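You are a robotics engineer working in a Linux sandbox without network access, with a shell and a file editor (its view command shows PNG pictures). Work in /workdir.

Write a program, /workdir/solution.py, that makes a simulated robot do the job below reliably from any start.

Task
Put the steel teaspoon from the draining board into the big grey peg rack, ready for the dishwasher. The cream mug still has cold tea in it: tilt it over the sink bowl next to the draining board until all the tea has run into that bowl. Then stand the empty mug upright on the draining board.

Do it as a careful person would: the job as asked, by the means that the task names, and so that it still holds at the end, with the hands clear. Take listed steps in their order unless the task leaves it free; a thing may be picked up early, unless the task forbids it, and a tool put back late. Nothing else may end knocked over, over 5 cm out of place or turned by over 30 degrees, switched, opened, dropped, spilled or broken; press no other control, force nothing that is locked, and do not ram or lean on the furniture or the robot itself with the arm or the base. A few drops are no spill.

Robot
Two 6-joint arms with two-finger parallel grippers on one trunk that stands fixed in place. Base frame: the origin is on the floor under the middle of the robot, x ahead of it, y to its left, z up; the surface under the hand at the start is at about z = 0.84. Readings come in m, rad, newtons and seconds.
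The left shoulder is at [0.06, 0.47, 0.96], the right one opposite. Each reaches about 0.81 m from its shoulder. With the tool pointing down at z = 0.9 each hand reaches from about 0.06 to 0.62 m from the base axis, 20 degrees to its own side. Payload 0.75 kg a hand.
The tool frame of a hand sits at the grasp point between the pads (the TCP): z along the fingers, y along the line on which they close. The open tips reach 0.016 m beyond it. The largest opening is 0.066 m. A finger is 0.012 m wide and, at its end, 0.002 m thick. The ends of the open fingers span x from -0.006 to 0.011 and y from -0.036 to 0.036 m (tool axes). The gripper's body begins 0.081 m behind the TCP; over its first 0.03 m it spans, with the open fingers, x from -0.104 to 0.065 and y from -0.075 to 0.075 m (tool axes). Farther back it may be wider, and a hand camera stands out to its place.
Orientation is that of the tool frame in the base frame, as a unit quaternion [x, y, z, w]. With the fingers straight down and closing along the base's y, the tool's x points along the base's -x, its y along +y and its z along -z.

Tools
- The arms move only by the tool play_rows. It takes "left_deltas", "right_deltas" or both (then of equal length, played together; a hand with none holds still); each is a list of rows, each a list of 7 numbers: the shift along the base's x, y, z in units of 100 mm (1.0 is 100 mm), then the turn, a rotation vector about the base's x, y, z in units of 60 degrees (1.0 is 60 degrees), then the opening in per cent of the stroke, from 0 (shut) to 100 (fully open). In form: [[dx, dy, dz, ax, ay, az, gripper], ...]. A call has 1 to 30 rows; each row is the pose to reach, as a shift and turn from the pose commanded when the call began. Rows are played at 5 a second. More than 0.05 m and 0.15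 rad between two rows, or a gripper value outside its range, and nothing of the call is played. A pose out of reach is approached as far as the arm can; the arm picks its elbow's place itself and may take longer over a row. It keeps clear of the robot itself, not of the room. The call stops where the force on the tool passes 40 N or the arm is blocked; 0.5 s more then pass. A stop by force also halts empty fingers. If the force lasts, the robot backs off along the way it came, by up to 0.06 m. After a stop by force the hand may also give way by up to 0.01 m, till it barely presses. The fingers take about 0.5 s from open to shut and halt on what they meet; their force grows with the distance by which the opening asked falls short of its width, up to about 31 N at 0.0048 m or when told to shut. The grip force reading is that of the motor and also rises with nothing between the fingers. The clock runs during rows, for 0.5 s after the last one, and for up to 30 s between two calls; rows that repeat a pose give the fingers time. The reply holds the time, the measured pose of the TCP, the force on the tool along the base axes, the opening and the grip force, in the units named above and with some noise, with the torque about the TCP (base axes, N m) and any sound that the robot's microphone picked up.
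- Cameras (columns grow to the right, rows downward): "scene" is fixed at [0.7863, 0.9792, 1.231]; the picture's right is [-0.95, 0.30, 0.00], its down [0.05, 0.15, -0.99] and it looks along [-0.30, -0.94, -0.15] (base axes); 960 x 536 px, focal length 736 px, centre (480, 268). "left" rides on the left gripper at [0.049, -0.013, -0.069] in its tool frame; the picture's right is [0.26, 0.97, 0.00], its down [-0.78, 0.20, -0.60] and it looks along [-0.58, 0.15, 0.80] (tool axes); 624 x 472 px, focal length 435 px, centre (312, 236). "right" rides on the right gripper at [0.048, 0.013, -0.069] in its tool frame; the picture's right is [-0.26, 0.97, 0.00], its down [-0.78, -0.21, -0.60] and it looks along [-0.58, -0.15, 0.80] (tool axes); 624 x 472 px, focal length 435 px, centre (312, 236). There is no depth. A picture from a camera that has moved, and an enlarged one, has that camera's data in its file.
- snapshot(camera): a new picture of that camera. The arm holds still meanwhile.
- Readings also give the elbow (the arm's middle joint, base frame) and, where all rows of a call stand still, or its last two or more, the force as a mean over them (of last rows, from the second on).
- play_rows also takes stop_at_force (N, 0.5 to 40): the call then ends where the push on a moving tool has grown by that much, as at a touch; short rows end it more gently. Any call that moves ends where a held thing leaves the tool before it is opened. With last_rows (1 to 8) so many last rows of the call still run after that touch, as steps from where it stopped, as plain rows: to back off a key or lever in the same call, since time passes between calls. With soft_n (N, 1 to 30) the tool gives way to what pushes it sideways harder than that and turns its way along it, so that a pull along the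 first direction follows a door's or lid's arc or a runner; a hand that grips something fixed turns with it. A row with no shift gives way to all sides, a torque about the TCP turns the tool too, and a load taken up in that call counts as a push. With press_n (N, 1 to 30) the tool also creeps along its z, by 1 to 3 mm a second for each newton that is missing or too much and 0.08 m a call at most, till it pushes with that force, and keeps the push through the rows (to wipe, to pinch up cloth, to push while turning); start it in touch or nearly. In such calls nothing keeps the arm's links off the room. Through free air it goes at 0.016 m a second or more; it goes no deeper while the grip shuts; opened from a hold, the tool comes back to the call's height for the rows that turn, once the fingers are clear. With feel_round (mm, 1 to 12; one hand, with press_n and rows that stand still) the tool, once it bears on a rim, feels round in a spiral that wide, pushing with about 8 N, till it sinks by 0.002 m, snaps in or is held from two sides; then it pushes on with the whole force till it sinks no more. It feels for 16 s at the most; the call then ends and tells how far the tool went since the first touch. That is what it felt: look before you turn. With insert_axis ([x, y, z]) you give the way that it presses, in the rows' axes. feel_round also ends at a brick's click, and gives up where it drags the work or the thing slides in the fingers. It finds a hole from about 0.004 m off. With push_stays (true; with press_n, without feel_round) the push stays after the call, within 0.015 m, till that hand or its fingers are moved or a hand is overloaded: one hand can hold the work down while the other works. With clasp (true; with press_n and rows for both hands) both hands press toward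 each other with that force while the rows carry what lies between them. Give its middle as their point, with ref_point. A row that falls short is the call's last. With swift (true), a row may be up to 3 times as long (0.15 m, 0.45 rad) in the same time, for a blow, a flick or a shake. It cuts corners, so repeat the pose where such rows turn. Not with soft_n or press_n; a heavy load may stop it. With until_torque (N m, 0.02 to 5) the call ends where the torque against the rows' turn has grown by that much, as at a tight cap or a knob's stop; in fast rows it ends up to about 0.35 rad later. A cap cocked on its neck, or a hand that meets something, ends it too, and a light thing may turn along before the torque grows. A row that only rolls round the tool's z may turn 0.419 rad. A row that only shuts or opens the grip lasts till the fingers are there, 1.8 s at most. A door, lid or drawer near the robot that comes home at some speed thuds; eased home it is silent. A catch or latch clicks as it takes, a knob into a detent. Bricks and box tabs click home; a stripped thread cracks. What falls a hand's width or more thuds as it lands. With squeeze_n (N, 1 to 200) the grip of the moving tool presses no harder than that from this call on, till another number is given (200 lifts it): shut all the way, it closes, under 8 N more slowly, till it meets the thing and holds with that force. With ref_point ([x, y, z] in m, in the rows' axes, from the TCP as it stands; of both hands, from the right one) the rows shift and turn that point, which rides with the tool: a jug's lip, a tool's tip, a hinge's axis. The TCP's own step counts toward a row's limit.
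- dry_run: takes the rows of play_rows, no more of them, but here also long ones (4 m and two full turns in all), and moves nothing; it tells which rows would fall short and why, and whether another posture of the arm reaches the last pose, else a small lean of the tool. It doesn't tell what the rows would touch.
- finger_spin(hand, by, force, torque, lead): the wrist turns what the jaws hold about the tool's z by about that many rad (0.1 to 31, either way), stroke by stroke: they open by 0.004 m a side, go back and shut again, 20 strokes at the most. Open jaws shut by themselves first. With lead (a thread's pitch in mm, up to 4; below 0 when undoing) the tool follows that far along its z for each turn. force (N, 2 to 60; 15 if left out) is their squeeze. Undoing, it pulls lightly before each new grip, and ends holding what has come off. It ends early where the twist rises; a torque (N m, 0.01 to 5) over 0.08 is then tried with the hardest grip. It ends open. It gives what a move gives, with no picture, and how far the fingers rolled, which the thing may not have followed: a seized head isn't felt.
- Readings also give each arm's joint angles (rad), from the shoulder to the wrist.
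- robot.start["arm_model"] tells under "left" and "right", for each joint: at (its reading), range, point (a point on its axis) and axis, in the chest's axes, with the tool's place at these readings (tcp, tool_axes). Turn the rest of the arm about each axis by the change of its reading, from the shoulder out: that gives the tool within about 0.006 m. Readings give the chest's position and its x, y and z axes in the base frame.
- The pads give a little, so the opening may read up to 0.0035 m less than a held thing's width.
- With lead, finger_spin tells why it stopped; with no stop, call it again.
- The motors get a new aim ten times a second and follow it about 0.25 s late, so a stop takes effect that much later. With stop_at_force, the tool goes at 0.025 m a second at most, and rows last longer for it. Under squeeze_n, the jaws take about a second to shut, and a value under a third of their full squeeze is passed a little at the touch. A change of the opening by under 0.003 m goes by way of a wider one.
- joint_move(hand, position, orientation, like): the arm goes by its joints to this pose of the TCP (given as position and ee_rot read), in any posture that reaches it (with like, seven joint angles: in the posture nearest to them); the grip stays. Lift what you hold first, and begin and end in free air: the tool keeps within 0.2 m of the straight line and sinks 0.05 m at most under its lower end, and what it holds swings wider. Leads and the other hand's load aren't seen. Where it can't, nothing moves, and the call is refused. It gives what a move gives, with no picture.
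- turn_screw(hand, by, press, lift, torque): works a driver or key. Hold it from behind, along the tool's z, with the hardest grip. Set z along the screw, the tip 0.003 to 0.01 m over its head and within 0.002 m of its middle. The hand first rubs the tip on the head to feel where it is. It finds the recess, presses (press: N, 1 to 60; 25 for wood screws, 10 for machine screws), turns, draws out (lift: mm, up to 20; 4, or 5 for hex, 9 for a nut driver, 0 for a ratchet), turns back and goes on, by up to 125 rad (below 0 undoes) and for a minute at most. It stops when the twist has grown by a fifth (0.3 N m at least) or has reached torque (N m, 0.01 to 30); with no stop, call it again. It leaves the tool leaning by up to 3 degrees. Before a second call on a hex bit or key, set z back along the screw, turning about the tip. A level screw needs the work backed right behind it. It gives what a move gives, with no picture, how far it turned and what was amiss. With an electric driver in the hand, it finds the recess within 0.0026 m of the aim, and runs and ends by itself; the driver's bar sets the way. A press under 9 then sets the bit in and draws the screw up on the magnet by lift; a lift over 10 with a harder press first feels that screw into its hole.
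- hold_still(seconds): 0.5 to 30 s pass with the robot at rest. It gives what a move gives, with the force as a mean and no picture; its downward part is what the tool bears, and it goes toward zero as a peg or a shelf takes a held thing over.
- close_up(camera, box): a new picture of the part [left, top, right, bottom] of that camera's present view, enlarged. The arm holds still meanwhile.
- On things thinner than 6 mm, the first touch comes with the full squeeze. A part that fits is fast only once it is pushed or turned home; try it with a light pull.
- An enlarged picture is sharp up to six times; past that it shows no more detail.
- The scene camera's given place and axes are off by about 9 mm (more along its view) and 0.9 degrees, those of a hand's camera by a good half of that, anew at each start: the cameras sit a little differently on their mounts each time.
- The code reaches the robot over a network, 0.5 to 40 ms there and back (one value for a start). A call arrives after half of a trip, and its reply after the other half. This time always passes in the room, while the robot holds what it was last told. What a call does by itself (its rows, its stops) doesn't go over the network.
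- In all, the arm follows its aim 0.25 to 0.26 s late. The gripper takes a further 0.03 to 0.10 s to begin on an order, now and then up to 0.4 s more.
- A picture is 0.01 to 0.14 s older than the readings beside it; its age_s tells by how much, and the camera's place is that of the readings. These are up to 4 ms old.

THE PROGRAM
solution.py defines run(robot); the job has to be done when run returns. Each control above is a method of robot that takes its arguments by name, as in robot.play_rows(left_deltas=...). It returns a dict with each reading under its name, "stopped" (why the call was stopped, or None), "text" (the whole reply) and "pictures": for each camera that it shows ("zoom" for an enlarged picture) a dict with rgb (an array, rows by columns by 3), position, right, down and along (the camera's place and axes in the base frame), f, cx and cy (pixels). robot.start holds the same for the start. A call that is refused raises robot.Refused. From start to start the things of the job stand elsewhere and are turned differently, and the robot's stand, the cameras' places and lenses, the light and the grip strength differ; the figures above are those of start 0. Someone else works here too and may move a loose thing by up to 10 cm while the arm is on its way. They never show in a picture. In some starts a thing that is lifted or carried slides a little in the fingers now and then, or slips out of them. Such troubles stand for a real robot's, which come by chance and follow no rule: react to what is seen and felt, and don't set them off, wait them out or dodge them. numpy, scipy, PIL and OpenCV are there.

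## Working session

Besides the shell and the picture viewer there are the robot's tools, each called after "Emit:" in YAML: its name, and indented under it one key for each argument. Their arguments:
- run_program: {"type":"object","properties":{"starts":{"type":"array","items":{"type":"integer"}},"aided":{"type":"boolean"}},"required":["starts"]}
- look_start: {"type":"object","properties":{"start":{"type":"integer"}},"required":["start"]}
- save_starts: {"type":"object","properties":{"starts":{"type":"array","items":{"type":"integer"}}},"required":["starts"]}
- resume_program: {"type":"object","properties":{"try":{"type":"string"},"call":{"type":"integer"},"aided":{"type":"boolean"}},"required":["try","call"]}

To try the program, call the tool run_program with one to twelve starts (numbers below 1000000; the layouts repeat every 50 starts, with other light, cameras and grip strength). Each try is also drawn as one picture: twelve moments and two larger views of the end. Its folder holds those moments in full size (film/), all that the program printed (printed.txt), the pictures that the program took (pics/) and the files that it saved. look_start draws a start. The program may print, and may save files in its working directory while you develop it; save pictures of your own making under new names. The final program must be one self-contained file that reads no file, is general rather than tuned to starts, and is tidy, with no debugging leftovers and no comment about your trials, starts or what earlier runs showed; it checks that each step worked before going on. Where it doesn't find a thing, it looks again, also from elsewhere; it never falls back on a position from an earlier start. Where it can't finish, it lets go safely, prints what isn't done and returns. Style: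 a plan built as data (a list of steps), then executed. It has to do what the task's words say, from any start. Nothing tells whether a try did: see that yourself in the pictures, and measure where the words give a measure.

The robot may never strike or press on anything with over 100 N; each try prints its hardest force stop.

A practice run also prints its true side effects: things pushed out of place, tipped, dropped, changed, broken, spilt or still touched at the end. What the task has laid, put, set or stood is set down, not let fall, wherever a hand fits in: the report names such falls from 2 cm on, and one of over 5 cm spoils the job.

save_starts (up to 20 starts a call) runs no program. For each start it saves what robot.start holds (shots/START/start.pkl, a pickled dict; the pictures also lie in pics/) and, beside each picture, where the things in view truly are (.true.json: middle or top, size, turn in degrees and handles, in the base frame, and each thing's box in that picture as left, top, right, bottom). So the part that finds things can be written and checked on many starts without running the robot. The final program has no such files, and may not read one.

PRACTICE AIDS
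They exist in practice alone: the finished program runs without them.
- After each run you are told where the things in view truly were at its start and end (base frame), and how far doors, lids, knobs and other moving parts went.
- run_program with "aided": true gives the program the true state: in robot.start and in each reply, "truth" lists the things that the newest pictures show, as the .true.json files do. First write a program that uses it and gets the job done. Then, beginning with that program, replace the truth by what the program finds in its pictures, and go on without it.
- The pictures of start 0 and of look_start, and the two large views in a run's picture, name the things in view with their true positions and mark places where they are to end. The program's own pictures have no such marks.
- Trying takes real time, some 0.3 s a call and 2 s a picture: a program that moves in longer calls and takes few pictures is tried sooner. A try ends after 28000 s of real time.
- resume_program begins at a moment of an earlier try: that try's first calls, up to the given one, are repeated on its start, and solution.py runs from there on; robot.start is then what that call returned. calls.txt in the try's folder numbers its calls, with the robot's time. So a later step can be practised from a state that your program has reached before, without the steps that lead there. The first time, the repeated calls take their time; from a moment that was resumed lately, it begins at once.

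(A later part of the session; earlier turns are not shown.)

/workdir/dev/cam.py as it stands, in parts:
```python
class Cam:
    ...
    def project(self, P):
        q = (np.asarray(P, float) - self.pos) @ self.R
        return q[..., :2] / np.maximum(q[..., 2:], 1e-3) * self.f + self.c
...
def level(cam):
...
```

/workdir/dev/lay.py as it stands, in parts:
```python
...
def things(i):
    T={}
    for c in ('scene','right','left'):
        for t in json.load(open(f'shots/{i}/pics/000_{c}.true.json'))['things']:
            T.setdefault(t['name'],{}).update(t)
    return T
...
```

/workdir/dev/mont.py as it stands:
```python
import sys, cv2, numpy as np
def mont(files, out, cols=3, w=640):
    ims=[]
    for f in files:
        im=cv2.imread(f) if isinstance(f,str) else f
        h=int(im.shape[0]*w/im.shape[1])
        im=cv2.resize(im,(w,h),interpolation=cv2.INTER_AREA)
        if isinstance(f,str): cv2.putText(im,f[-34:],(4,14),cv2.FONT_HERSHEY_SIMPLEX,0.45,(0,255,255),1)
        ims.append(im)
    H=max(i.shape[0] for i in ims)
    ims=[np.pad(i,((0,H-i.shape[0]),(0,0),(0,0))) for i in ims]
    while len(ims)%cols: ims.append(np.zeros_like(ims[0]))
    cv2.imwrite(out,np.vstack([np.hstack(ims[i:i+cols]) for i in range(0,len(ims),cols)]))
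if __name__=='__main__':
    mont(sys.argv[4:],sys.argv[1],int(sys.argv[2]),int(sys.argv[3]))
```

Emit:
run_program:
  starts: [0,1,9,19]
  aided: true

```text
start 0: the program ran to its end; ended at 71 s after 42 calls; force stops 0; side effects: none; picture: runs/004_start0/film.png
truly, at the start (base frame, m): teaspoon middle [0.387, -0.077, 0.846], turned 5.0 degrees; grey peg rack top [0.624, -0.416, 0.852], turned -90.0 degrees; tea-stained mug middle [0.569, -0.076, 0.887], turned 75.0 degrees; right sink bowl middle [0.604, 0.239, 0.69], turned -90.0 degrees; draining board top [0.59, -0.35, 0.84], turned -90.0 degrees; grey peg rack middle [0.624, -0.416, 0.891], turned -90.0 degrees
truly, at the end (base frame, m): teaspoon middle [0.387, -0.077, 0.846], turned 5.0 degrees; tea-stained mug middle [0.569, -0.076, 0.887], turned 75.0 degrees; right sink bowl middle [0.604, 0.239, 0.69], turned -90.0 degrees; grey peg rack middle [0.624, -0.416, 0.891], turned -90.0 degrees; lower wire basket middle [0.858, -0.472, 1.112], turned -90.0 degrees
F [-7.0, -4.4, -1.9] T [-0.23, 0.29, 0.04] gap 0.066 0.0 pics []
v3 t 7.3 p [ 0.3974 -0.3021  1.0504] dp [-2.6 -2.1  0.4] dR [ 0.1 -0.1  0.4] F [-8.5, -5.3, -3.4] T [-0.03, -0.07, 0.03] gap 0.066 0.2 pics []
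v4 t 10.5 p [ 0.4005 -0.4501  1.0444] dp [ 0.5 -0.1 -5.6] dR [0.9 1.7 0.1] F [13.8, 1.8, 4.8] T [-0.04, 0.4, 0.0] gap 0.066 0.1 pics []
v5 t 15.0 p [ 0.499  -0.2516  1.0792] dp [-1.  -1.6 -0.8] dR [-1.   0.2  0.2] F [-22.1, -11.5, -11.9] T [0.16, -0.36, 0.05] gap 0.066 0.0 pics []
v6 t 20.9 p [ 0.5036 -0.5504  1.0659] dp [  3.6  -0.4 -14.1] dR [ 1.1  2.9 -0.1] F [22.5, -2.2, 8.4] T [0.07, 0.29, -0.01] gap 0.066 0.0 pics []
v7 t 29.2 p [ 0.5017 -0.4007  1.0685] dp [  1.7  -0.7 -11.5] dR [-1.1  2.5 -0.5] F [9.9, 1.1, -0.2] T [0.08, 0.1, 0.01] gap 0.066 0.0 pics []
v8 t 38.9 p [ 0.4985 -0.4011  1.0798] dp [-1.5 -1.1 -0.2] dR [-0.2  1.7 -0.3] F [-14.5, -2.9, -8.4] T [0.13, -0.37, -0.04] gap 0.066 0.0 pics []
v9 t 44.1 p [ 0.3603 -0.3502  1.0773] dp [ 0.3 -0.2 -2.7] dR [-0.1  0.9  0.6] F [11.4, 4.5, 6.6] T [-0.21, 0.39, -0.04] gap 0.066 0.0 pics []
v10 t 45.8 p [ 0.3987 -0.2507  1.0523] dp [-1.3 -0.7  2.3] dR [ 0.5 -0.1 -0. ] F [-1.3, -1.8, 4.2] T [-0.28, 0.29, -0.08] gap 0.066 0.0 pics []
v11 t 48.1 p [ 0.3998 -0.2516  1.0526] dp [-0.2 -1.6  2.6] dR [ 0.1 -0.6 -0. ] F [0.2, -1.6, 2.2] T [0.09, -0.01, 0.04] gap 0.066 0.1 pics []
v12 t 51.8 p [ 0.3968 -0.2518  1.0501] dp [-3.2 -1.8  0.1] dR [0.2 0.9 0.5] F [-7.4, -3.6, -3.2] T [-0.07, 0.02, -0.03] gap 0.066 0.1 pics []
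v13 t 55.2 p [ 0.3274 -0.2518  1.0113] dp [-2.6 -1.8  1.3] dR [ 0.3 -0.2 -0.1] F [-6.9, -6.1, -2.5] T [0.08, 0.01, 0.05] gap 0.066 0.1 pics []
v14 t 57.1 p [ 0.2989 -0.1533  1.1225] dp [-1.1 -3.3  2.5] dR [ 0.1 -0.3  0. ] F [-8.8, -13.7, -10.9] T [0.38, -0.11, 0.09] gap 0.066 0.1 pics []
v15 t 59.0 p [ 0.3583 -0.1203  1.0237] dp [-1.7 -0.3  3.7] dR [-0.3 -0.5  0.5] F [0.8, 2.8, 6.2] T [-0.21, 0.34, 0.01] gap 0.066 0.2 pics []
v16 t 61.8 p [ 0.4175 -0.1004  1.0184] dp [-2.5 -0.4 -1.6] dR [-1.4 -0.1  0.3] F [-18.0, -17.4, -10.1] T [0.33, -0.19, 0.05] gap 0.066 0.0 pics []
v17 t 66.5 p [ 0.303  -0.5515  1.1185] dp [ 3.  -1.5 -1.5] dR [ 1.2  0.8 -0.1] F [12.0, -2.8, 5.1] T [-0.22, -0.35, -0.08] gap 0.066 0.0 pics []
v18 t 68.4 p [ 0.3167 -0.4009  1.131 ] dp [-3.3 -0.9  1. ] dR [ 0.5 -0.2  0.1] F [-7.1, -3.6, -8.0] T [0.22, -0.36, 0.06] gap 0.066 0.0 pics []
v19 t 70.5 p [ 0.4477 -0.3984  0.9945] dp [-2.3  1.6  4.5] dR [ 0.3 -0.2  0.1] F [0.3, 0.9, 5.8] T [-0.04, 0.44, -0.05] gap 0.066 0.1 pics []

start 1: the program ran to its end; ended at 71 s after 42 calls; force stops 0; side effects: none; picture: runs/004_start1/film.png
truly, at the start (base frame, m): teaspoon middle [0.355, -0.076, 0.845], turned 73.0 degrees; grey peg rack top [0.566, -0.416, 0.852], turned -90.0 degrees; tea-stained mug middle [0.58, -0.079, 0.887], turned -39.0 degrees; right sink bowl middle [0.604, 0.239, 0.69], turned -90.0 degrees; draining board top [0.59, -0.35, 0.84], turned -90.0 degrees; grey peg rack middle [0.566, -0.416, 0.891], turned -90.0 degrees
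truly, at the end (base frame, m): teaspoon middle [0.355, -0.076, 0.845], turned 73.0 degrees; grey peg rack top [0.566, -0.416, 0.852], turned -90.0 degrees; tea-stained mug middle [0.58, -0.079, 0.887], turned -39.0 degrees; right sink bowl middle [0.604, 0.239, 0.69], turned -90.0 degrees; draining board top [0.59, -0.35, 0.84], turned -90.0 degrees; grey peg rack middle [0.566, -0.416, 0.891], turned -90.0 degrees; lower wire basket middle [0.858, -0.472, 1.112], turned -90.0 degrees
12.0, -7.1, -4.3] T [-0.09, 0.35, 0.02] gap 0.066 0.0 pics []
v3 t 7.2 p [ 0.3984 -0.3015  1.0506] dp [-1.6 -1.5  0.6] dR [-0.4 -0.2 -0.1] F [-1.8, -1.6, 0.5] T [-0.04, 0.37, -0.01] gap 0.066 0.1 pics []
v4 t 10.4 p [ 0.4034 -0.4497  1.0435] dp [ 3.4  0.3 -6.5] dR [ 0.9  1.7 -0.1] F [15.5, 2.5, 3.5] T [-0.11, -0.29, -0.01] gap 0.066 0.0 pics []
v5 t 15.0 p [ 0.499  -0.2513  1.0793] dp [-1.  -1.3 -0.7] dR [-1.1  0.1 -0. ] F [-16.1, -8.6, -7.4] T [0.15, -0.16, 0.1] gap 0.066 0.0 pics []
v6 t 21.0 p [ 0.5037 -0.5501  1.0658] dp [  3.7  -0.1 -14.2] dR [ 1.2  3.  -0.2] F [12.6, -1.5, 1.3] T [0.1, 0.07, 0.01] gap 0.066 0.1 pics []
v7 t 29.3 p [ 0.5028 -0.4007  1.0682] dp [  2.8  -0.7 -11.8] dR [-1.1  2.8 -0.5] F [16.9, 1.8, 5.1] T [0.03, 0.42, -0.03] gap 0.066 0.0 pics []
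v8 t 39.1 p [ 0.4978 -0.4016  1.0795] dp [-2.2 -1.6 -0.5] dR [-0.1  1.9 -0.4] F [-15.1, -3.4, -7.9] T [0.11, -0.41, 0.0] gap 0.066 0.0 pics []
v9 t 44.2 p [ 0.3617 -0.3499  1.076 ] dp [ 1.7  0.1 -4. ] dR [-0.1  1.1  0.4] F [11.2, 6.2, 6.2] T [-0.12, 0.46, -0.07] gap 0.066 0.0 pics []
v10 t 46.0 p [ 0.3992 -0.253   1.0533] dp [-0.8 -3.   3.3] dR [ 0.6 -0.2  0. ] F [-0.2, -0.5, 6.6] T [-0.3, 0.26, -0.05] gap 0.066 0.2 pics []
v11 t 48.4 p [ 0.399  -0.2516  1.0526] dp [-1.  -1.6  2.6] dR [ 0.  -0.5 -0. ] F [-2.2, -1.7, 3.0] T [-0.14, 0.04, 0.05] gap 0.066 0.0 pics []
v12 t 52.1 p [ 0.3974 -0.2522  1.0502] dp [-2.6 -2.2  0.2] dR [0.4 1.1 0.3] F [-8.6, -5.3, -4.7] T [0.16, -0.15, -0.01] gap 0.066 0.2 pics []
v13 t 55.5 p [ 0.3288 -0.2534  1.0116] dp [-1.2 -3.4  1.6] dR [ 0.3 -0.3  0. ] F [-10.1, -7.8, -5.4] T [0.16, -0.41, 0.04] gap 0.066 0.1 pics []
v14 t 57.5 p [ 0.3004 -0.1521  1.1198] dp [ 0.4 -2.1 -0.2] dR [ 0.3 -0.3  0. ] F [-8.9, -13.0, -10.0] T [0.32, -0.24, 0.0] gap 0.066 0.0 pics []
v15 t 59.4 p [ 0.3577 -0.1207  1.0213] dp [-2.3 -0.7  1.3] dR [-0.3 -0.5  0.3] F [-7.1, -7.4, -2.4] T [0.11, -0.09, 0.01] gap 0.066 0.0 pics []
v16 t 62.2 p [ 0.4174 -0.1007  1.0181] dp [-2.6 -0.7 -1.9] dR [-1.2 -0.1  0.2] F [-17.1, -17.7, -9.2] T [0.36, -0.21, 0.03] gap 0.066 0.2 pics []
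v17 t 67.0 p [ 0.3034 -0.5514  1.1184] dp [ 3.4 -1.4 -1.6] dR [ 1.3  0.8 -0.2] F [10.7, -2.0, 2.8] T [-0.2, -0.36, -0.03] gap 0.066 0.1 pics []
v18 t 68.9 p [ 0.3185 -0.4009  1.1331] dp [-1.5 -0.9  3.1] dR [ 0.6 -0.5  0.1] F [-9.2, -2.9, -9.7] T [0.21, -0.37, 0.05] gap 0.066 0.1 pics []
v19 t 71.1 p [ 0.4472 -0.4     0.9932] dp [-2.8  0.   3.2] dR [ 0.6 -0.3  0. ] F [-5.2, -0.7, 2.9] T [0.0, 0.41, -0.03] gap 0.066 0.0 pics []

start 9: the program ran to its end; ended at 71 s after 42 calls; force stops 0; side effects: none; picture: runs/004_start9/film.png
truly, at the start (base frame, m): teaspoon middle [0.396, -0.09, 0.846], turned -90.0 degrees; grey peg rack top [0.61, -0.416, 0.852], turned -90.0 degrees; tea-stained mug middle [0.484, -0.053, 0.887], turned -180.0 degrees; right sink bowl middle [0.603, 0.239, 0.69], turned -90.0 degrees
truly, at the end (base frame, m): teaspoon middle [0.396, -0.09, 0.846], turned -90.0 degrees; grey peg rack top [0.61, -0.416, 0.852], turned -90.0 degrees; tea-stained mug middle [0.484, -0.053, 0.887], turned -180.0 degrees; right sink bowl middle [0.603, 0.239, 0.69], turned -90.0 degrees; draining board top [0.59, -0.35, 0.84], turned -90.0 degrees; grey peg rack middle [0.61, -0.416, 0.891], turned -90.0 degrees; lower wire basket middle [0.858, -0.472, 1.112], turned -90.0 degrees
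[-12.0, -6.4, -4.3] T [-0.08, 0.39, 0.03] gap 0.066 0.1 pics []
v3 t 7.7 p [ 0.3975 -0.3009  1.0499] dp [-2.5 -0.9 -0.1] dR [-0.1  0.   0.1] F [-1.9, -0.3, 0.7] T [-0.25, 0.3, 0.06] gap 0.066 0.1 pics []
v4 t 10.9 p [ 0.4034 -0.4495  1.0455] dp [ 3.4  0.5 -4.5] dR [ 1.   1.7 -0.2] F [13.7, 1.7, 3.0] T [-0.1, -0.38, -0.03] gap 0.066 0.1 pics []
v5 t 15.4 p [ 0.4995 -0.2516  1.08  ] dp [-0.5 -1.6  0. ] dR [-0.8 -0.2  0.2] F [-21.7, -12.5, -12.4] T [0.25, -0.31, 0.09] gap 0.066 0.0 pics []
v6 t 21.4 p [ 0.5032 -0.5522  1.0664] dp [  3.2  -2.2 -13.6] dR [ 1.   3.2 -0.2] F [20.5, -3.6, 6.7] T [-0.04, 0.14, -0.05] gap 0.066 0.0 pics []
v7 t 29.6 p [ 0.5015 -0.4005  1.0699] dp [  1.5  -0.5 -10.1] dR [-1.   2.3 -0.4] F [14.7, 2.4, 4.3] T [0.01, 0.46, -0.03] gap 0.066 0.1 pics []
v8 t 39.3 p [ 0.4982 -0.4014  1.0801] dp [-1.8 -1.4  0.1] dR [-0.4  1.7 -0.3] F [-14.8, -3.2, -8.4] T [0.19, -0.34, -0.01] gap 0.066 0.2 pics []
v9 t 44.5 p [ 0.3609 -0.3504  1.078 ] dp [ 0.9 -0.4 -2. ] dR [-0.   0.9  0.2] F [10.7, 4.0, 5.9] T [-0.09, 0.41, -0.05] gap 0.066 0.1 pics []
v10 t 46.2 p [ 0.3997 -0.2534  1.0549] dp [-0.3 -3.4  4.9] dR [0.7 0.3 0.2] F [-1.3, -1.6, 3.7] T [-0.31, 0.28, -0.04] gap 0.066 0.1 pics []
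v11 t 48.5 p [ 0.3991 -0.2515  1.0524] dp [-0.9 -1.5  2.4] dR [ 0.1 -0.4  0.3] F [-0.8, -1.8, 1.3] T [0.09, 0.02, 0.02] gap 0.066 0.2 pics []
v12 t 52.3 p [ 0.3967 -0.2516  1.0503] dp [-3.3 -1.6  0.3] dR [0.3 1.3 0.6] F [-6.9, -2.1, -2.0] T [-0.18, 0.1, -0.03] gap 0.066 0.1 pics []
v13 t 55.6 p [ 0.3265 -0.2533  1.0122] dp [-3.5 -3.3  2.2] dR [ 0.2 -0.3 -0.1] F [-7.2, -5.9, -5.2] T [0.15, -0.4, 0.0] gap 0.066 0.1 pics []
v14 t 57.5 p [ 0.2995 -0.1537  1.1207] dp [-0.5 -3.7  0.7] dR [ 0.1 -0.3  0.1] F [-9.7, -13.7, -10.3] T [0.29, -0.26, 0.03] gap 0.066 0.0 pics []
v15 t 59.5 p [ 0.3572 -0.1207  1.0242] dp [-2.8 -0.7  4.2] dR [ 0.1 -0.5  0.3] F [-2.4, -1.6, 3.6] T [-0.2, 0.32, 0.06] gap 0.066 0.0 pics []
v16 t 62.2 p [ 0.4175 -0.1006  1.0192] dp [-2.5 -0.6 -0.8] dR [-1.1 -0.   0.3] F [-17.0, -17.8, -9.2] T [0.34, -0.18, 0.07] gap 0.066 0.1 pics []
v17 t 66.9 p [ 0.3021 -0.5508  1.1191] dp [ 2.1 -0.8 -0.9] dR [ 1.5  1.1 -0.2] F [12.1, -2.7, 5.8] T [-0.06, -0.37, 0.0] gap 0.066 0.1 pics []
v18 t 68.9 p [ 0.3178 -0.3989  1.1319] dp [-2.2  1.1  1.9] dR [ 0.6 -0.2  0.2] F [-9.0, -3.7, -10.2] T [0.19, -0.34, 0.06] gap 0.066 0.1 pics []
v19 t 71.0 p [ 0.4472 -0.3997  0.9924] dp [-2.8  0.3  2.4] dR [ 0.6 -0.1  0. ] F [-3.3, -0.5, 4.0] T [0.02, 0.39, -0.07] gap 0.066 0.0 pics []

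start 19: the program ran to its end; ended at 71 s after 42 calls; force stops 0; side effects: none; picture: runs/004_start19/film.png
truly, at the start (base frame, m): teaspoon middle [0.33, -0.065, 0.846], turned 146.0 degrees; grey peg rack top [0.58, -0.416, 0.852], turned -90.0 degrees; tea-stained mug middle [0.56, -0.101, 0.887], turned -14.0 degrees; right sink bowl middle [0.554, 0.239, 0.69], turned -90.0 degrees; draining board top [0.54, -0.35, 0.84], turned -90.0 degrees; grey peg rack middle [0.58, -0.416, 0.891], turned -90.0 degrees
truly, at the end (base frame, m): teaspoon middle [0.33, -0.065, 0.846], turned 146.0 degrees; grey peg rack top [0.58, -0.416, 0.852], turned -90.0 degrees; tea-stained mug middle [0.56, -0.101, 0.887], turned -14.0 degrees; right sink bowl middle [0.554, 0.239, 0.69], turned -90.0 degrees; draining board top [0.54, -0.35, 0.84], turned -90.0 degrees; grey peg rack middle [0.58, -0.416, 0.891], turned -90.0 degrees; lower wire basket middle [0.808, -0.472, 1.112], turned -90.0 degrees
3.1] T [-0.13, 0.44, -0.01] gap 0.0661 0.2 pics []
v3 t 7.2 p [ 0.3976 -0.301   1.0487] dp [-2.4 -1.  -1.3] dR [-0.5  0.   0.2] F [-8.4, -4.0, -5.2] T [-0.09, -0.02, -0.03] gap 0.0661 0.1 pics []
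v4 t 10.3 p [ 0.4025 -0.4496  1.0447] dp [ 2.5  0.4 -5.3] dR [ 0.8  1.4 -0. ] F [15.1, 1.4, 5.2] T [-0.12, 0.17, -0.04] gap 0.0661 0.1 pics []
v5 t 14.8 p [ 0.4995 -0.2517  1.0776] dp [-0.5 -1.7 -2.4] dR [-1.1  0.5 -0. ] F [-23.4, -12.6, -13.4] T [0.16, -0.39, 0.01] gap 0.0661 0.0 pics []
v6 t 20.8 p [ 0.5028 -0.5502  1.0676] dp [  2.8  -0.2 -12.4] dR [1.  2.9 0. ] F [25.0, -4.9, 10.3] T [0.17, 0.42, 0.0] gap 0.0661 0.1 pics []
v7 t 29.3 p [ 0.5023 -0.4004  1.0695] dp [  2.3  -0.4 -10.5] dR [-1.2  2.5 -0.2] F [15.7, 2.1, 7.2] T [0.0, 0.41, -0.01] gap 0.0661 0.0 pics []
v8 t 39.0 p [ 0.498  -0.4014  1.0777] dp [-2.  -1.4 -2.3] dR [-0.3  1.7 -0.2] F [-16.5, -3.2, -9.5] T [0.18, -0.43, -0.01] gap 0.0661 0.0 pics []
v9 t 44.2 p [ 0.3612 -0.3497  1.077 ] dp [ 1.2  0.3 -3. ] dR [-0.3  0.6  0.2] F [10.8, 5.2, 8.0] T [-0.19, 0.47, -0.07] gap 0.0661 0.0 pics []
v10 t 45.9 p [ 0.3988 -0.2521  1.0532] dp [-1.2 -2.1  3.2] dR [ 0.6 -0.   0. ] F [1.7, 0.7, 7.3] T [-0.3, 0.4, -0.05] gap 0.0661 0.1 pics []
v11 t 48.2 p [ 0.3987 -0.2517  1.0515] dp [-1.3 -1.7  1.5] dR [-0.4 -0.7  0.1] F [-3.5, -3.1, -2.0] T [0.19, -0.4, 0.1] gap 0.0661 0.1 pics []
v12 t 52.0 p [ 0.3969 -0.2515  1.048 ] dp [-3.1 -1.5 -2. ] dR [0.3 1.1 0.5] F [-8.4, -2.9, -3.7] T [-0.2, 0.11, -0.05] gap 0.0661 0.1 pics []
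v13 t 55.3 p [ 0.3278 -0.253   1.009 ] dp [-2.2 -3.  -1. ] dR [-0.1 -0.5  0.2] F [-8.6, -8.7, -6.8] T [0.29, -0.4, 0.03] gap 0.0661 0.0 pics []
v14 t 57.2 p [ 0.2996 -0.1525  1.1183] dp [-0.4 -2.5 -1.7] dR [-0.1 -0.5  0.2] F [-9.2, -14.8, -12.8] T [0.45, -0.21, 0.05] gap 0.0661 0.0 pics []
v15 t 59.2 p [ 0.3574 -0.1197  1.0224] dp [-2.6  0.3  2.4] dR [-0.3 -0.5  0.5] F [2.8, 3.0, 7.3] T [-0.33, 0.36, 0.05] gap 0.0661 0.1 pics []
v16 t 61.9 p [ 0.4174 -0.1005  1.0174] dp [-2.6 -0.5 -2.6] dR [-1.5 -0.   0.2] F [-20.4, -21.1, -11.4] T [0.32, -0.35, 0.02] gap 0.0661 0.0 pics []
v17 t 66.7 p [ 0.3029 -0.5502  1.1187] dp [ 2.9 -0.2 -1.3] dR [1.  0.6 0. ] F [11.7, -1.8, 8.1] T [0.01, -0.26, -0.01] gap 0.0661 0.1 pics []
v18 t 68.6 p [ 0.3179 -0.4016  1.1299] dp [-2.1 -1.6 -0.1] dR [ 0.2 -0.1  0.2] F [-10.3, -3.5, -11.5] T [0.18, -0.39, 0.04] gap 0.0661 0.0 pics []
v19 t 70.7 p [ 0.4479 -0.3999  0.9928] dp [-2.1  0.1  2.8] dR [ 0.2 -0.2  0.1] F [1.7, 1.1, 6.7] T [-0.06, 0.43, -0.03] gap 0.0661 0.2 pics []
```

```bash
cd /workdir; df -h /workdir | tail -1; du -sh runs/004_start0; python3 dev/mont.py dev/m1.png 5 390 $(ls runs/004_start0/pics/*_right.png | tail -20)
```

```text
/dev/vda        252G  1.8G   80G   3% /
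36M	runs/004_start0
```

View /workdir/dev/m1.png

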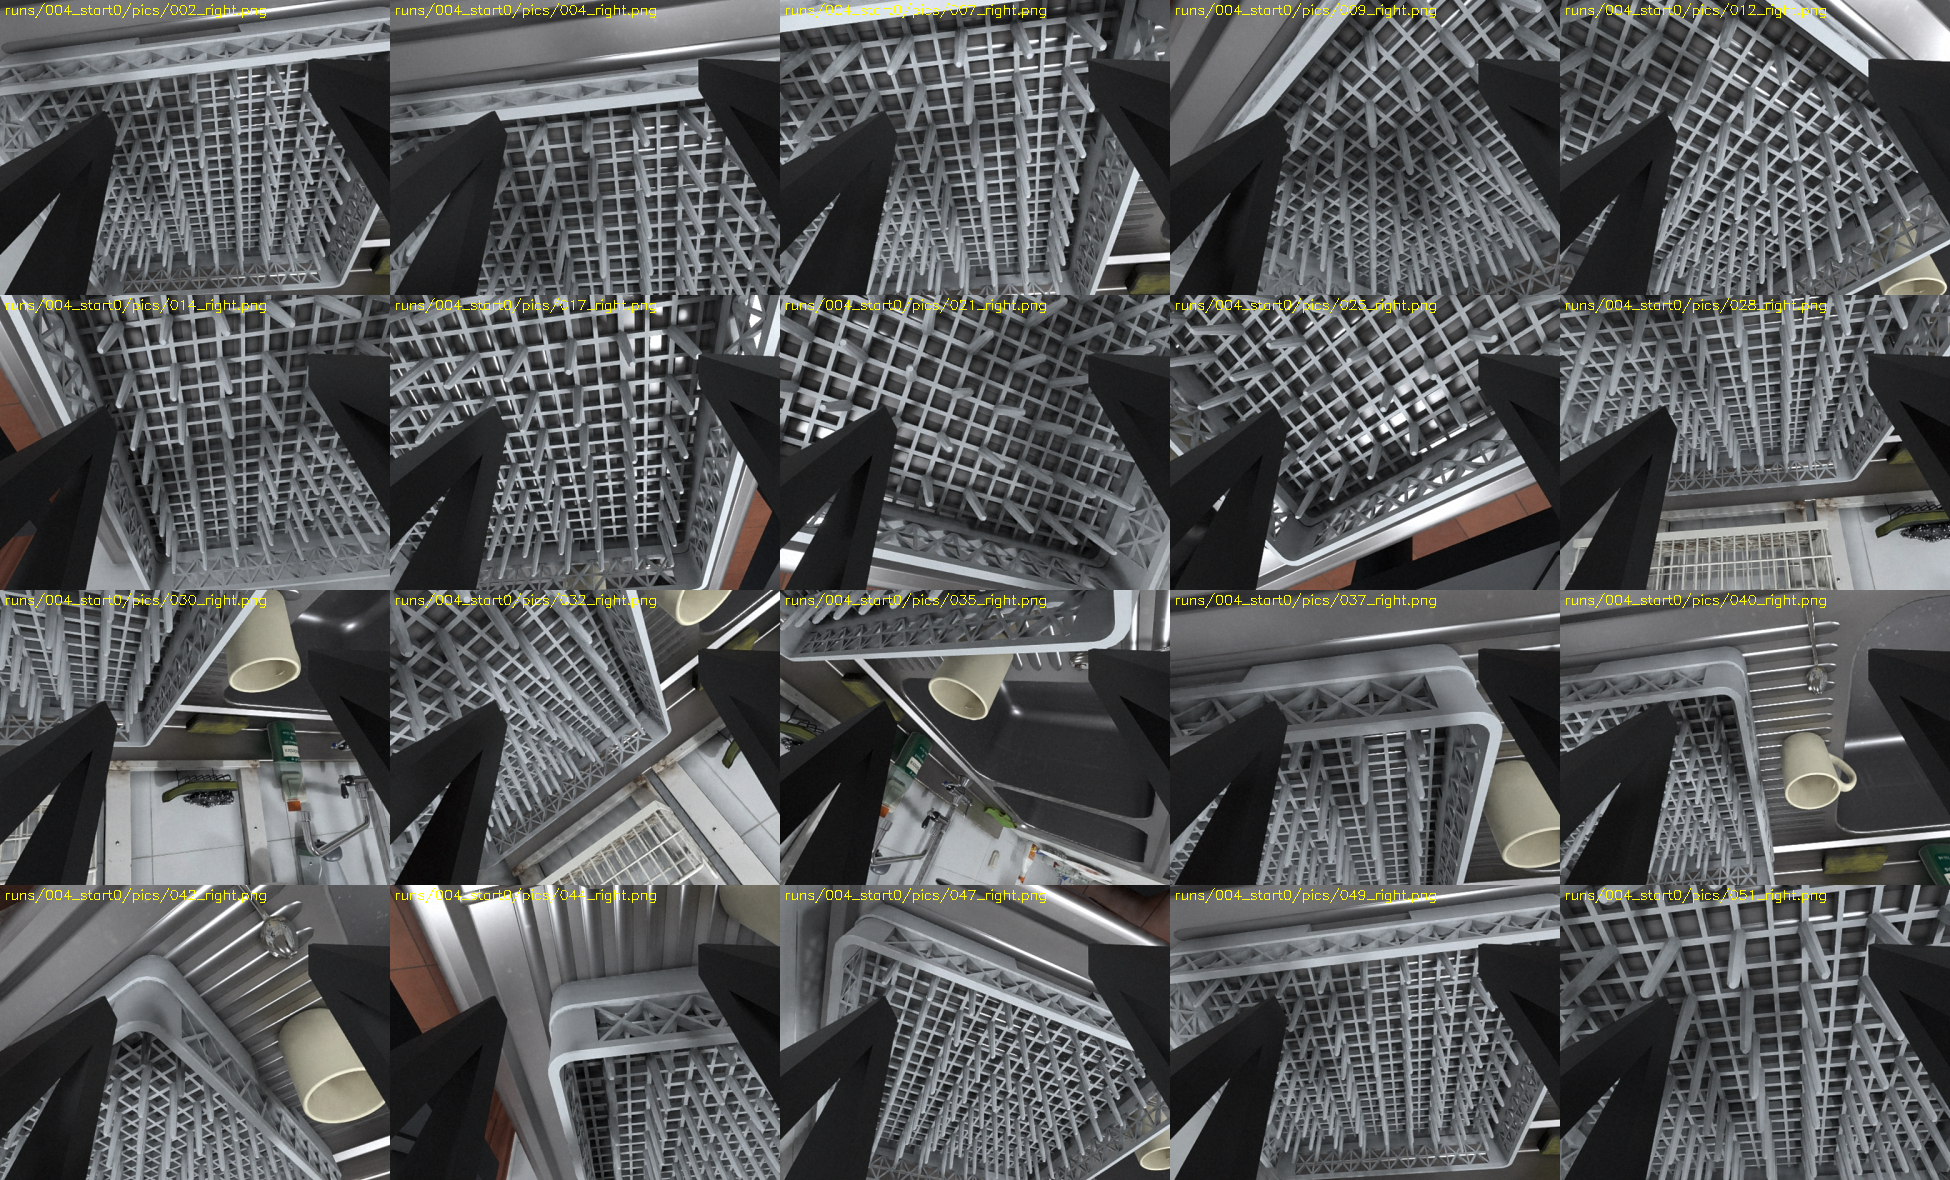

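```bash
cd /workdir; cat > dev/common.py <<'E'
exec(open('/workdir/dev/base.py').read()); exec(open('/workdir/dev/kin.py').read()); exec(open('/workdir/dev/cam.py').read())
import sys, glob, json; sys.path.insert(0,'/workdir/dev'); from mont import mont; from lay import things
from scipy.optimize import least_squares, minimize
from scipy import ndimage as ndi
np.set_printoptions(suppress=True, linewidth=200)
def views(run, cam='right'):
    D=pickle.load(open(f'/workdir/runs/{run}/log.pkl','rb')); last=D['start']; out=[]
    for l in [D['start']]+D['log']:
        if 'right_position' in l: last=l
        if cam in l.get('pictures',{}):
            c=Cam(l['pictures'][cam]); c.q=np.array(last['right_joint angles'])[[0,1,3,4,5,6]]
            c.tp=np.array(last['right_position']); c.tR=Rot.from_quat(last['right_ee_rot']).as_matrix(); c.tag=l.get('tag','start'); c.truth=l.get('truth'); c.gap=last['right_finger_gap']; c.reading=last
            out.append(c)
    return D['start'],out
E
cat > dev/t4.py <<'E'
exec(open('dev/common.py').read())
# finger mask: darkest of the per-pixel high quantile
for r in ('004_start0','004_start1','004_start9','004_start19'):
    st,V=views(r)
    G=np.array([cv2.cvtColor(c.rgb,cv2.COLOR_RGB2GRAY) for c in V]); m=np.percentile(G,80,axis=0).astype(np.uint8)
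    cv2.imwrite(f'dev/f_{r}.png',m)
mont([f'dev/f_{r}.png' for r in ('004_start0','004_start1','004_start9','004_start19')],'dev/m1.png',2,624)
st,V=views('004_start0')
a=cv2.resize(V[8].rgb[...,::-1],None,fx=2,fy=2,interpolation=cv2.INTER_CUBIC); b=cv2.resize(V[14].rgb[...,::-1],None,fx=2,fy=2,interpolation=cv2.INTER_CUBIC)
cv2.imwrite('dev/m2.png',np.hstack([a[:,200:1150],b[:,298:]]))
E
python3 dev/t4.py
```

```text
(no output)
```

View /workdir/dev/m1.png

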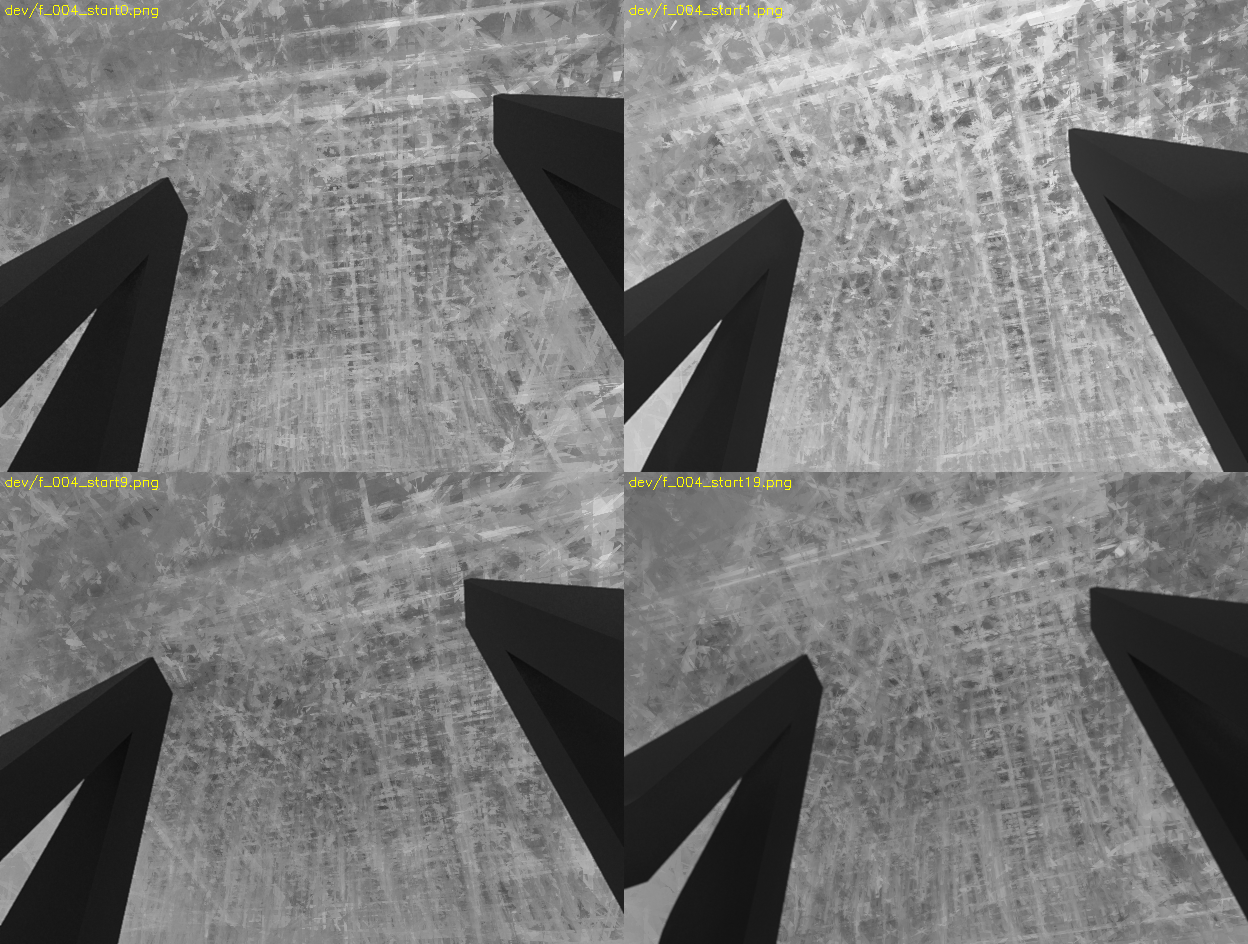

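View /workdir/dev/m2.png

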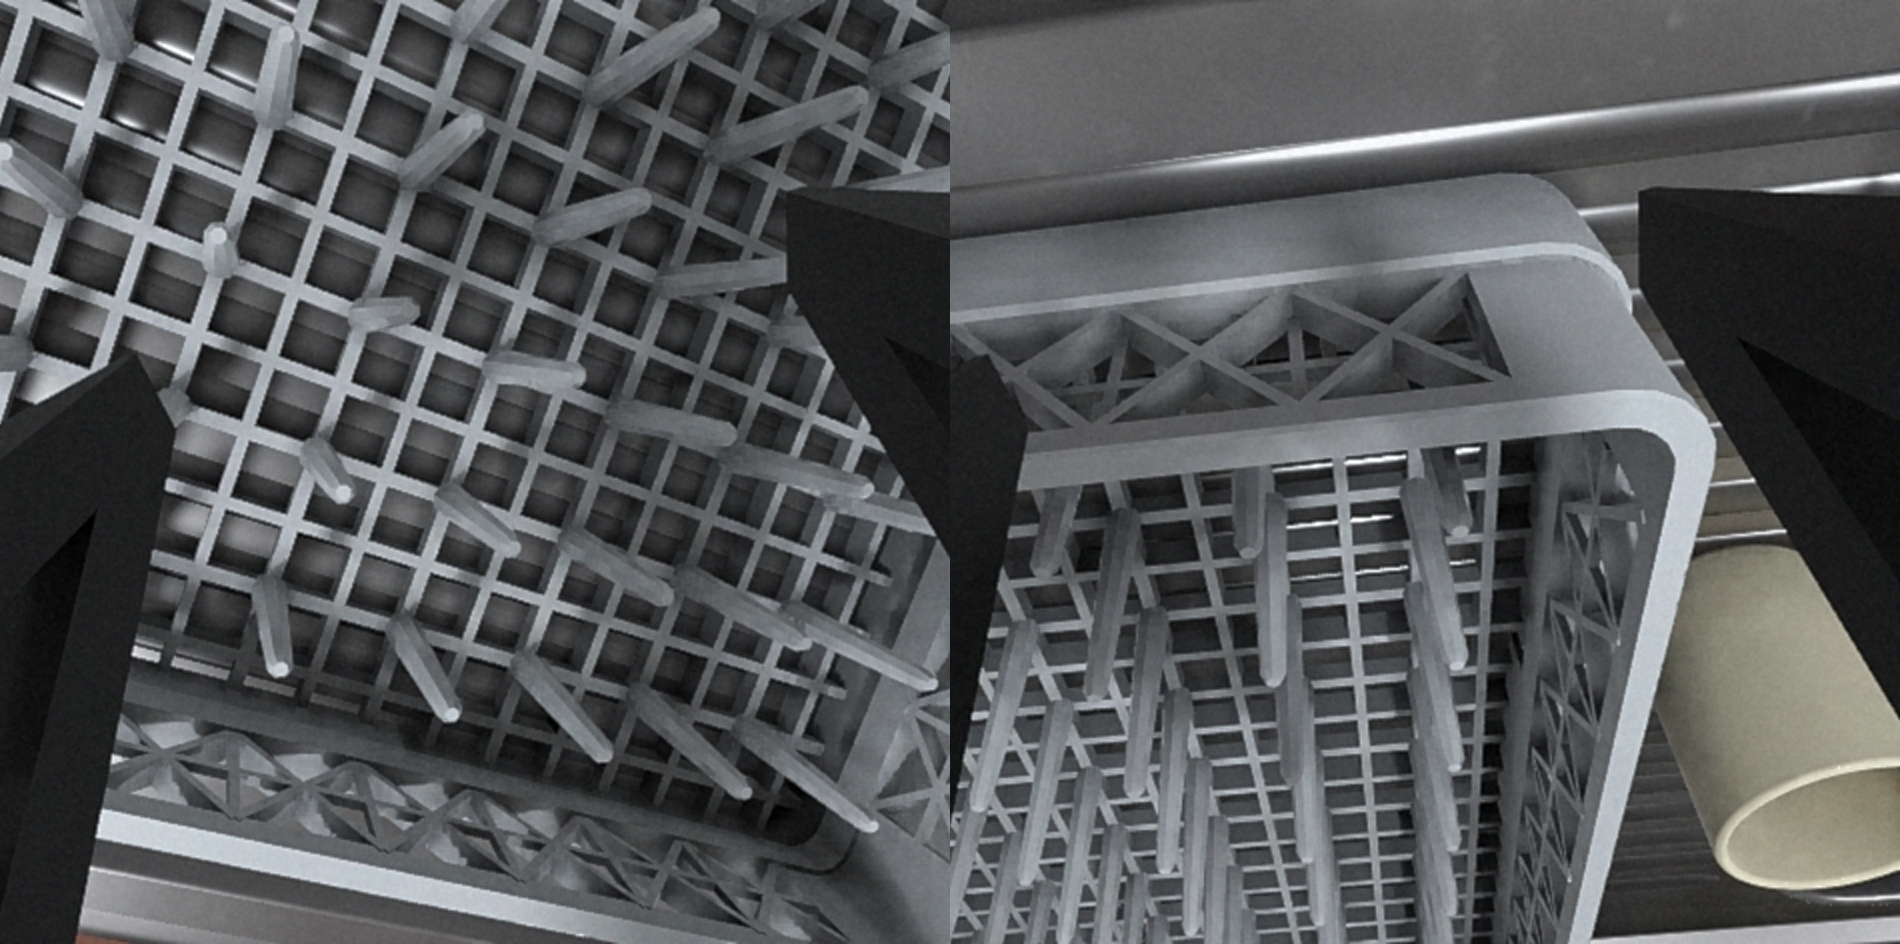

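```bash
cd /workdir; cat > dev/rackfit.py <<'E'
G0 = dict(p=0.025, w=0.0045, zf=0.852, ro=0.247, ri=0.238, zr=0.942, zp=0.92)
def rack_edges(g):
    P, B, grp = [], [], []
    along = (np.arange(-9, 9)[:, None] + np.array([0.35, 0.65])).ravel() * g['p']
    for k in range(-8, 9):
        for s in (-1, 1):
            for t in along:
                P.append([k * g['p'] + s * g['w'] / 2, t, g['zf']]); B.append([-s, 0, 0]); grp.append(0)
    for side in (-1, 1):
        for t in np.arange(-0.215, 0.216, 0.005):
            P.append([side * g['ro'], t, g['zr']]); B.append([-side, 0, 0]); grp.append(1)
            P.append([side * g['ri'], t, g['zr']]); B.append([side, 0, 0]); grp.append(2)
    P, B = np.array(P), np.array(B, float)
    return np.r_[P, P[:, [1, 0, 2]]], np.r_[B, B[:, [1, 0, 2]]], np.r_[grp, grp]

def visible(cam, P, grp, g, free):
    uv = cam.project(P); h, w = free.shape
    ok = (uv[:, 0] > 6) & (uv[:, 0] < w - 7) & (uv[:, 1] > 6) & (uv[:, 1] < h - 7) & (((P - cam.pos) @ cam.R[:, 2]) > 0.03)
    ok[ok] = free[uv[ok, 1].astype(int), uv[ok, 0].astype(int)]
    d = cam.pos - P; d = d / d[:, 2:]
    top = P + d * (g['zr'] - P[:, 2:])
    ok &= (grp > 0) | (np.abs(top[:, :2]).max(1) < g['ri'] - 0.004)
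    for z in np.linspace(g['zf'], g['zp'], 20):
        q = (P + d * (z - P[:, 2:]))[:, :2]
        near = np.clip(np.round(q / (2 * g['p'])), -4, 4) * 2 * g['p']
        ok &= (grp > 0) | (np.linalg.norm(q - near, axis=1) > 0.0065)
    return ok

def normals(cam, P, B):
    T = np.cross(B, [0, 0, 1.]); uv = cam.project(P)
    t = cam.project(P + 1e-3 * T) - uv; b = cam.project(P + 1e-3 * B) - uv
    n = t[:, ::-1] * [1, -1]; n /= np.linalg.norm(n, axis=1, keepdims=True)
    return uv, n * np.sign((n * b).sum(1, keepdims=True))

def sample(img, uv):
    uv = uv.astype(np.float32); sh = uv.shape[:-1]; uv = uv.reshape(sh[0], -1, 2)
    return cv2.remap(img, uv[..., 0], uv[..., 1], cv2.INTER_LINEAR, borderMode=cv2.BORDER_REPLICATE).reshape(sh + img.shape[2:])

def find_edges(grey, uv, n, reach):
    s = np.arange(-reach - 1, reach + 1.01, 0.5)
    t = n[:, ::-1] * [1, -1]
    prof = sum(sample(grey, (uv + k * t)[:, None] + s[None, :, None] * n[:, None]) for k in (-1, 0, 1)) / 3
    gr = prof[:, 2:] - prof[:, :-2]; s = s[1:-1]
    i = (gr * np.exp(-0.5 * (s / reach) ** 2))[:, 1:-1].argmax(1) + 1; r = np.arange(len(uv))
    a, b, c = gr[r, i - 1], gr[r, i], gr[r, i + 1]
    peak = (b >= a) & (b >= c)
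    off = s[i] + 0.25 * (a - c) / np.minimum(a - 2 * b + c, -1e-6)
    return uv + off[:, None] * n, np.where(peak, b, 0)

def moved(cam, x):
    import copy
    c = copy.copy(cam); c.R = Rot.from_rotvec(x[:3]).as_matrix() @ cam.R; c.pos = cam.pos + x[3:]; return c

def coarse(cam, g, free, grey, span=0.04):
    P, B, grp = rack_edges(g); ok = visible(cam, P, grp, g, free); P, B, grp = P[ok], B[ok], grp[ok]
    gx, gy = cv2.Sobel(grey, -1, 1, 0) / 8 * free, cv2.Sobel(grey, -1, 0, 1) / 8 * free
    gr = cv2.GaussianBlur(np.dstack([gx, gy]).astype(np.float32), (0, 0), 0.8)
    uv, n = normals(cam, P, B); steps = np.arange(-span, span + 1e-9, 0.001); best = (-1e9,)
    for dz in np.arange(-0.025, 0.0251, 0.002):
        tot, sh = 0, [0, 0, dz]
        for ax in (0, 1):
            m = B[:, ax] != 0
            if not m.any(): continue
            d = np.zeros((len(steps), 1, 3)); d[:, 0, ax] = steps; d[..., 2] = dz
            v = np.tanh((sample(gr, cam.project(P[m] - d)) * n[m]).sum(-1) / 10)
            sc = v @ np.where(grp[m] > 0, 2.0, 1.0); tot += sc.max(); sh[ax] = steps[sc.argmax()]
        if tot > best[0]: best = (tot, np.array(sh))
    return moved(cam, np.r_[0, 0, 0, best[1]])

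def refine(cam, g, free, grey, reaches=(4, 3, 2, 1.5)):
    PA, BA, GA = rack_edges(g)
    for reach in reaches:
        ok = visible(cam, PA, GA, g, free); P, B = PA[ok], BA[ok]
        uv, n = normals(cam, P, B); m, st = find_edges(grey, uv, n, reach); good = st > 4
        f = lambda x: ((moved(cam, x).project(P[good]) - m[good]) * n[good]).sum(1)
        r = least_squares(f, np.zeros(6), loss='cauchy', f_scale=0.2 * reach); cam = moved(cam, r.x)
    cam.match = (np.flatnonzero(ok)[good], m[good], n[good]); cam.inl = (np.abs(r.fun) < 0.7).sum() / len(P); cam.n = len(P)
    cam.sd = np.sqrt(np.diag(np.linalg.pinv(r.jac.T @ r.jac))) * 0.5
    return cam

def draw(cam, g, free):
    P, B, grp = rack_edges(g); ok = visible(cam, P, grp, g, free)
    im = cv2.resize(cam.rgb[..., ::-1], None, fx=2, fy=2, interpolation=cv2.INTER_CUBIC)
    for u, k in zip(cam.project(P[ok]), grp[ok]): cv2.circle(im, tuple(np.round(u * 2 + .5).astype(int)), 1, [(0, 255, 0), (0, 0, 255), (255, 0, 0)][k], -1)
    for i in range(-4, 5):
        for j in range(-4, 5): cv2.circle(im, tuple(np.round(cam.project([2 * i * g['p'], 2 * j * g['p'], g['zp']]) * 2 + .5).astype(int)), 3, (0, 255, 255), 1)
    return im

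def free_mask(V):
    G = np.array([cv2.cvtColor(c.rgb, cv2.COLOR_RGB2GRAY) for c in V]); m = np.percentile(G, 80, axis=0)
    f = cv2.morphologyEx((m < 75).astype(np.uint8), cv2.MORPH_OPEN, np.ones((7, 7)))
    return cv2.dilate(f, np.ones((9, 9))) == 0
E
cat > dev/t5.py <<'E'
exec(open('dev/common.py').read()); exec(open('dev/rackfit.py').read())
st,V=views('004_start1'); free=free_mask(V); rc=np.r_[things(1)['grey peg rack']['top'][:2],0]
ims=[]
for c in V:
    grey=cv2.cvtColor(c.rgb,cv2.COLOR_RGB2GRAY).astype(np.float32)
    d=level(c)[0]; c1=moved(c,np.r_[d,-rc]); c2=coarse(c1,G0,free,grey); c3=refine(c2,G0,free,grey)
    print(c.tag,np.degrees(d).round(1),np.degrees(Rot.from_matrix(c3.R@c.R.T).as_rotvec()).round(2),((c3.pos+rc-c.pos)*1000).round(1),c3.n,round(c3.inl,2))
    ims.append(draw(c3,G0,free))
mont([ims[i] for i in (1,8,14,15)],'dev/m1.png',2,950)
E
time python3 dev/t5.py
```

```text
start [-1.5  0.5  0.5] [-1.76  0.46  0.38] [1.5 0.2 3.3] 1564 0.78
v0 [-1.6  1.1  0.5] [-1.76  1.23  0.41] [0.5 1.3 4. ] 1522 0.78
v1 [-1.9  1.2  0.8] [-1.73  1.32  0.84] [0.9 2.1 5.1] 985 0.79
v2 [-1.5  0.5  1. ] [-1.85  0.75  0.83] [-0.1  1.3  3.1] 1083 0.87
v3 [-1.7  0.4  0.8] [-1.76  0.57  0.83] [1.4 3.  1.9] 1078 0.81
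v4 [-1.9  0.6  0.8] [-1.88  1.74  0.97] [-0.4 -1.   5.5] 1056 0.81
v5 [-1.9  0.2  0.3] [-1.87  0.21  0.2 ] [4.4 4.7 1.1] 1187 0.76
v6 [-2.4  1.5  0.5] [-1.96  2.14  0.59] [ 2.1 -0.8  5.5] 1105 0.76
v7 [-2.1  0.2  0.6] [-2.3   0.68  0.61] [6.5 2.4 3.1] 924 0.81
v8 [-2.4  0.7  0.4] [-2.43  1.11  0.5 ] [ 5.6 -2.3  4. ] 888 0.67
v9 [-2.   0.4  0.7] [-1.89  0.55  0.66] [-0.9 -0.6  0.8] 1112 0.8
v10 [-2.1  0.4  1. ] [-1.92  0.31  1.08] [-1.6 -2.7 -0.5] 576 0.76
v11 [-1.9  0.2  1. ] [-1.87 -0.09  1.14] [-0.8  1.2 -1.1] 898 0.71
v12 [-2.3  0.6  1. ] [2.8  1.78 2.39] [  0.7 -36.3   5.3] 291 0.66
v13 [-1.7  0.6  1.1] [-1.78  0.36  1.11] [1.2 0.1 2.8] 843 0.79
v14 [-1.7 -0.1  0.3] [-1.55 -0.12  0.36] [ 1.6 -1.2  2.5] 1012 0.77
v15 [-1.7 -0.4  0.8] [-1.39 -0.35  0.89] [ 0.8 -0.1  2.6] 771 0.77
v16 [-1.8 -0.4  0.5] [-1.45 -0.42  0.51] [4.8 2.5 4.5] 647 0.73
v17 [-1.9  2.3  0.4] [-1.38  2.46  0.57] [-0.3  0.8  7.5] 1419 0.74
v18 [-1.5  1.   0.5] [-1.73  1.21  0.4 ] [0.3 0.9 4. ] 1621 0.75
v19 [-1.8  1.3  1.2] [-1.71  1.34  1.18] [-0.8  1.8  4. ] 809 0.79
real	0m5.640s
user	0m5.720s
sys	0m0.128s
```

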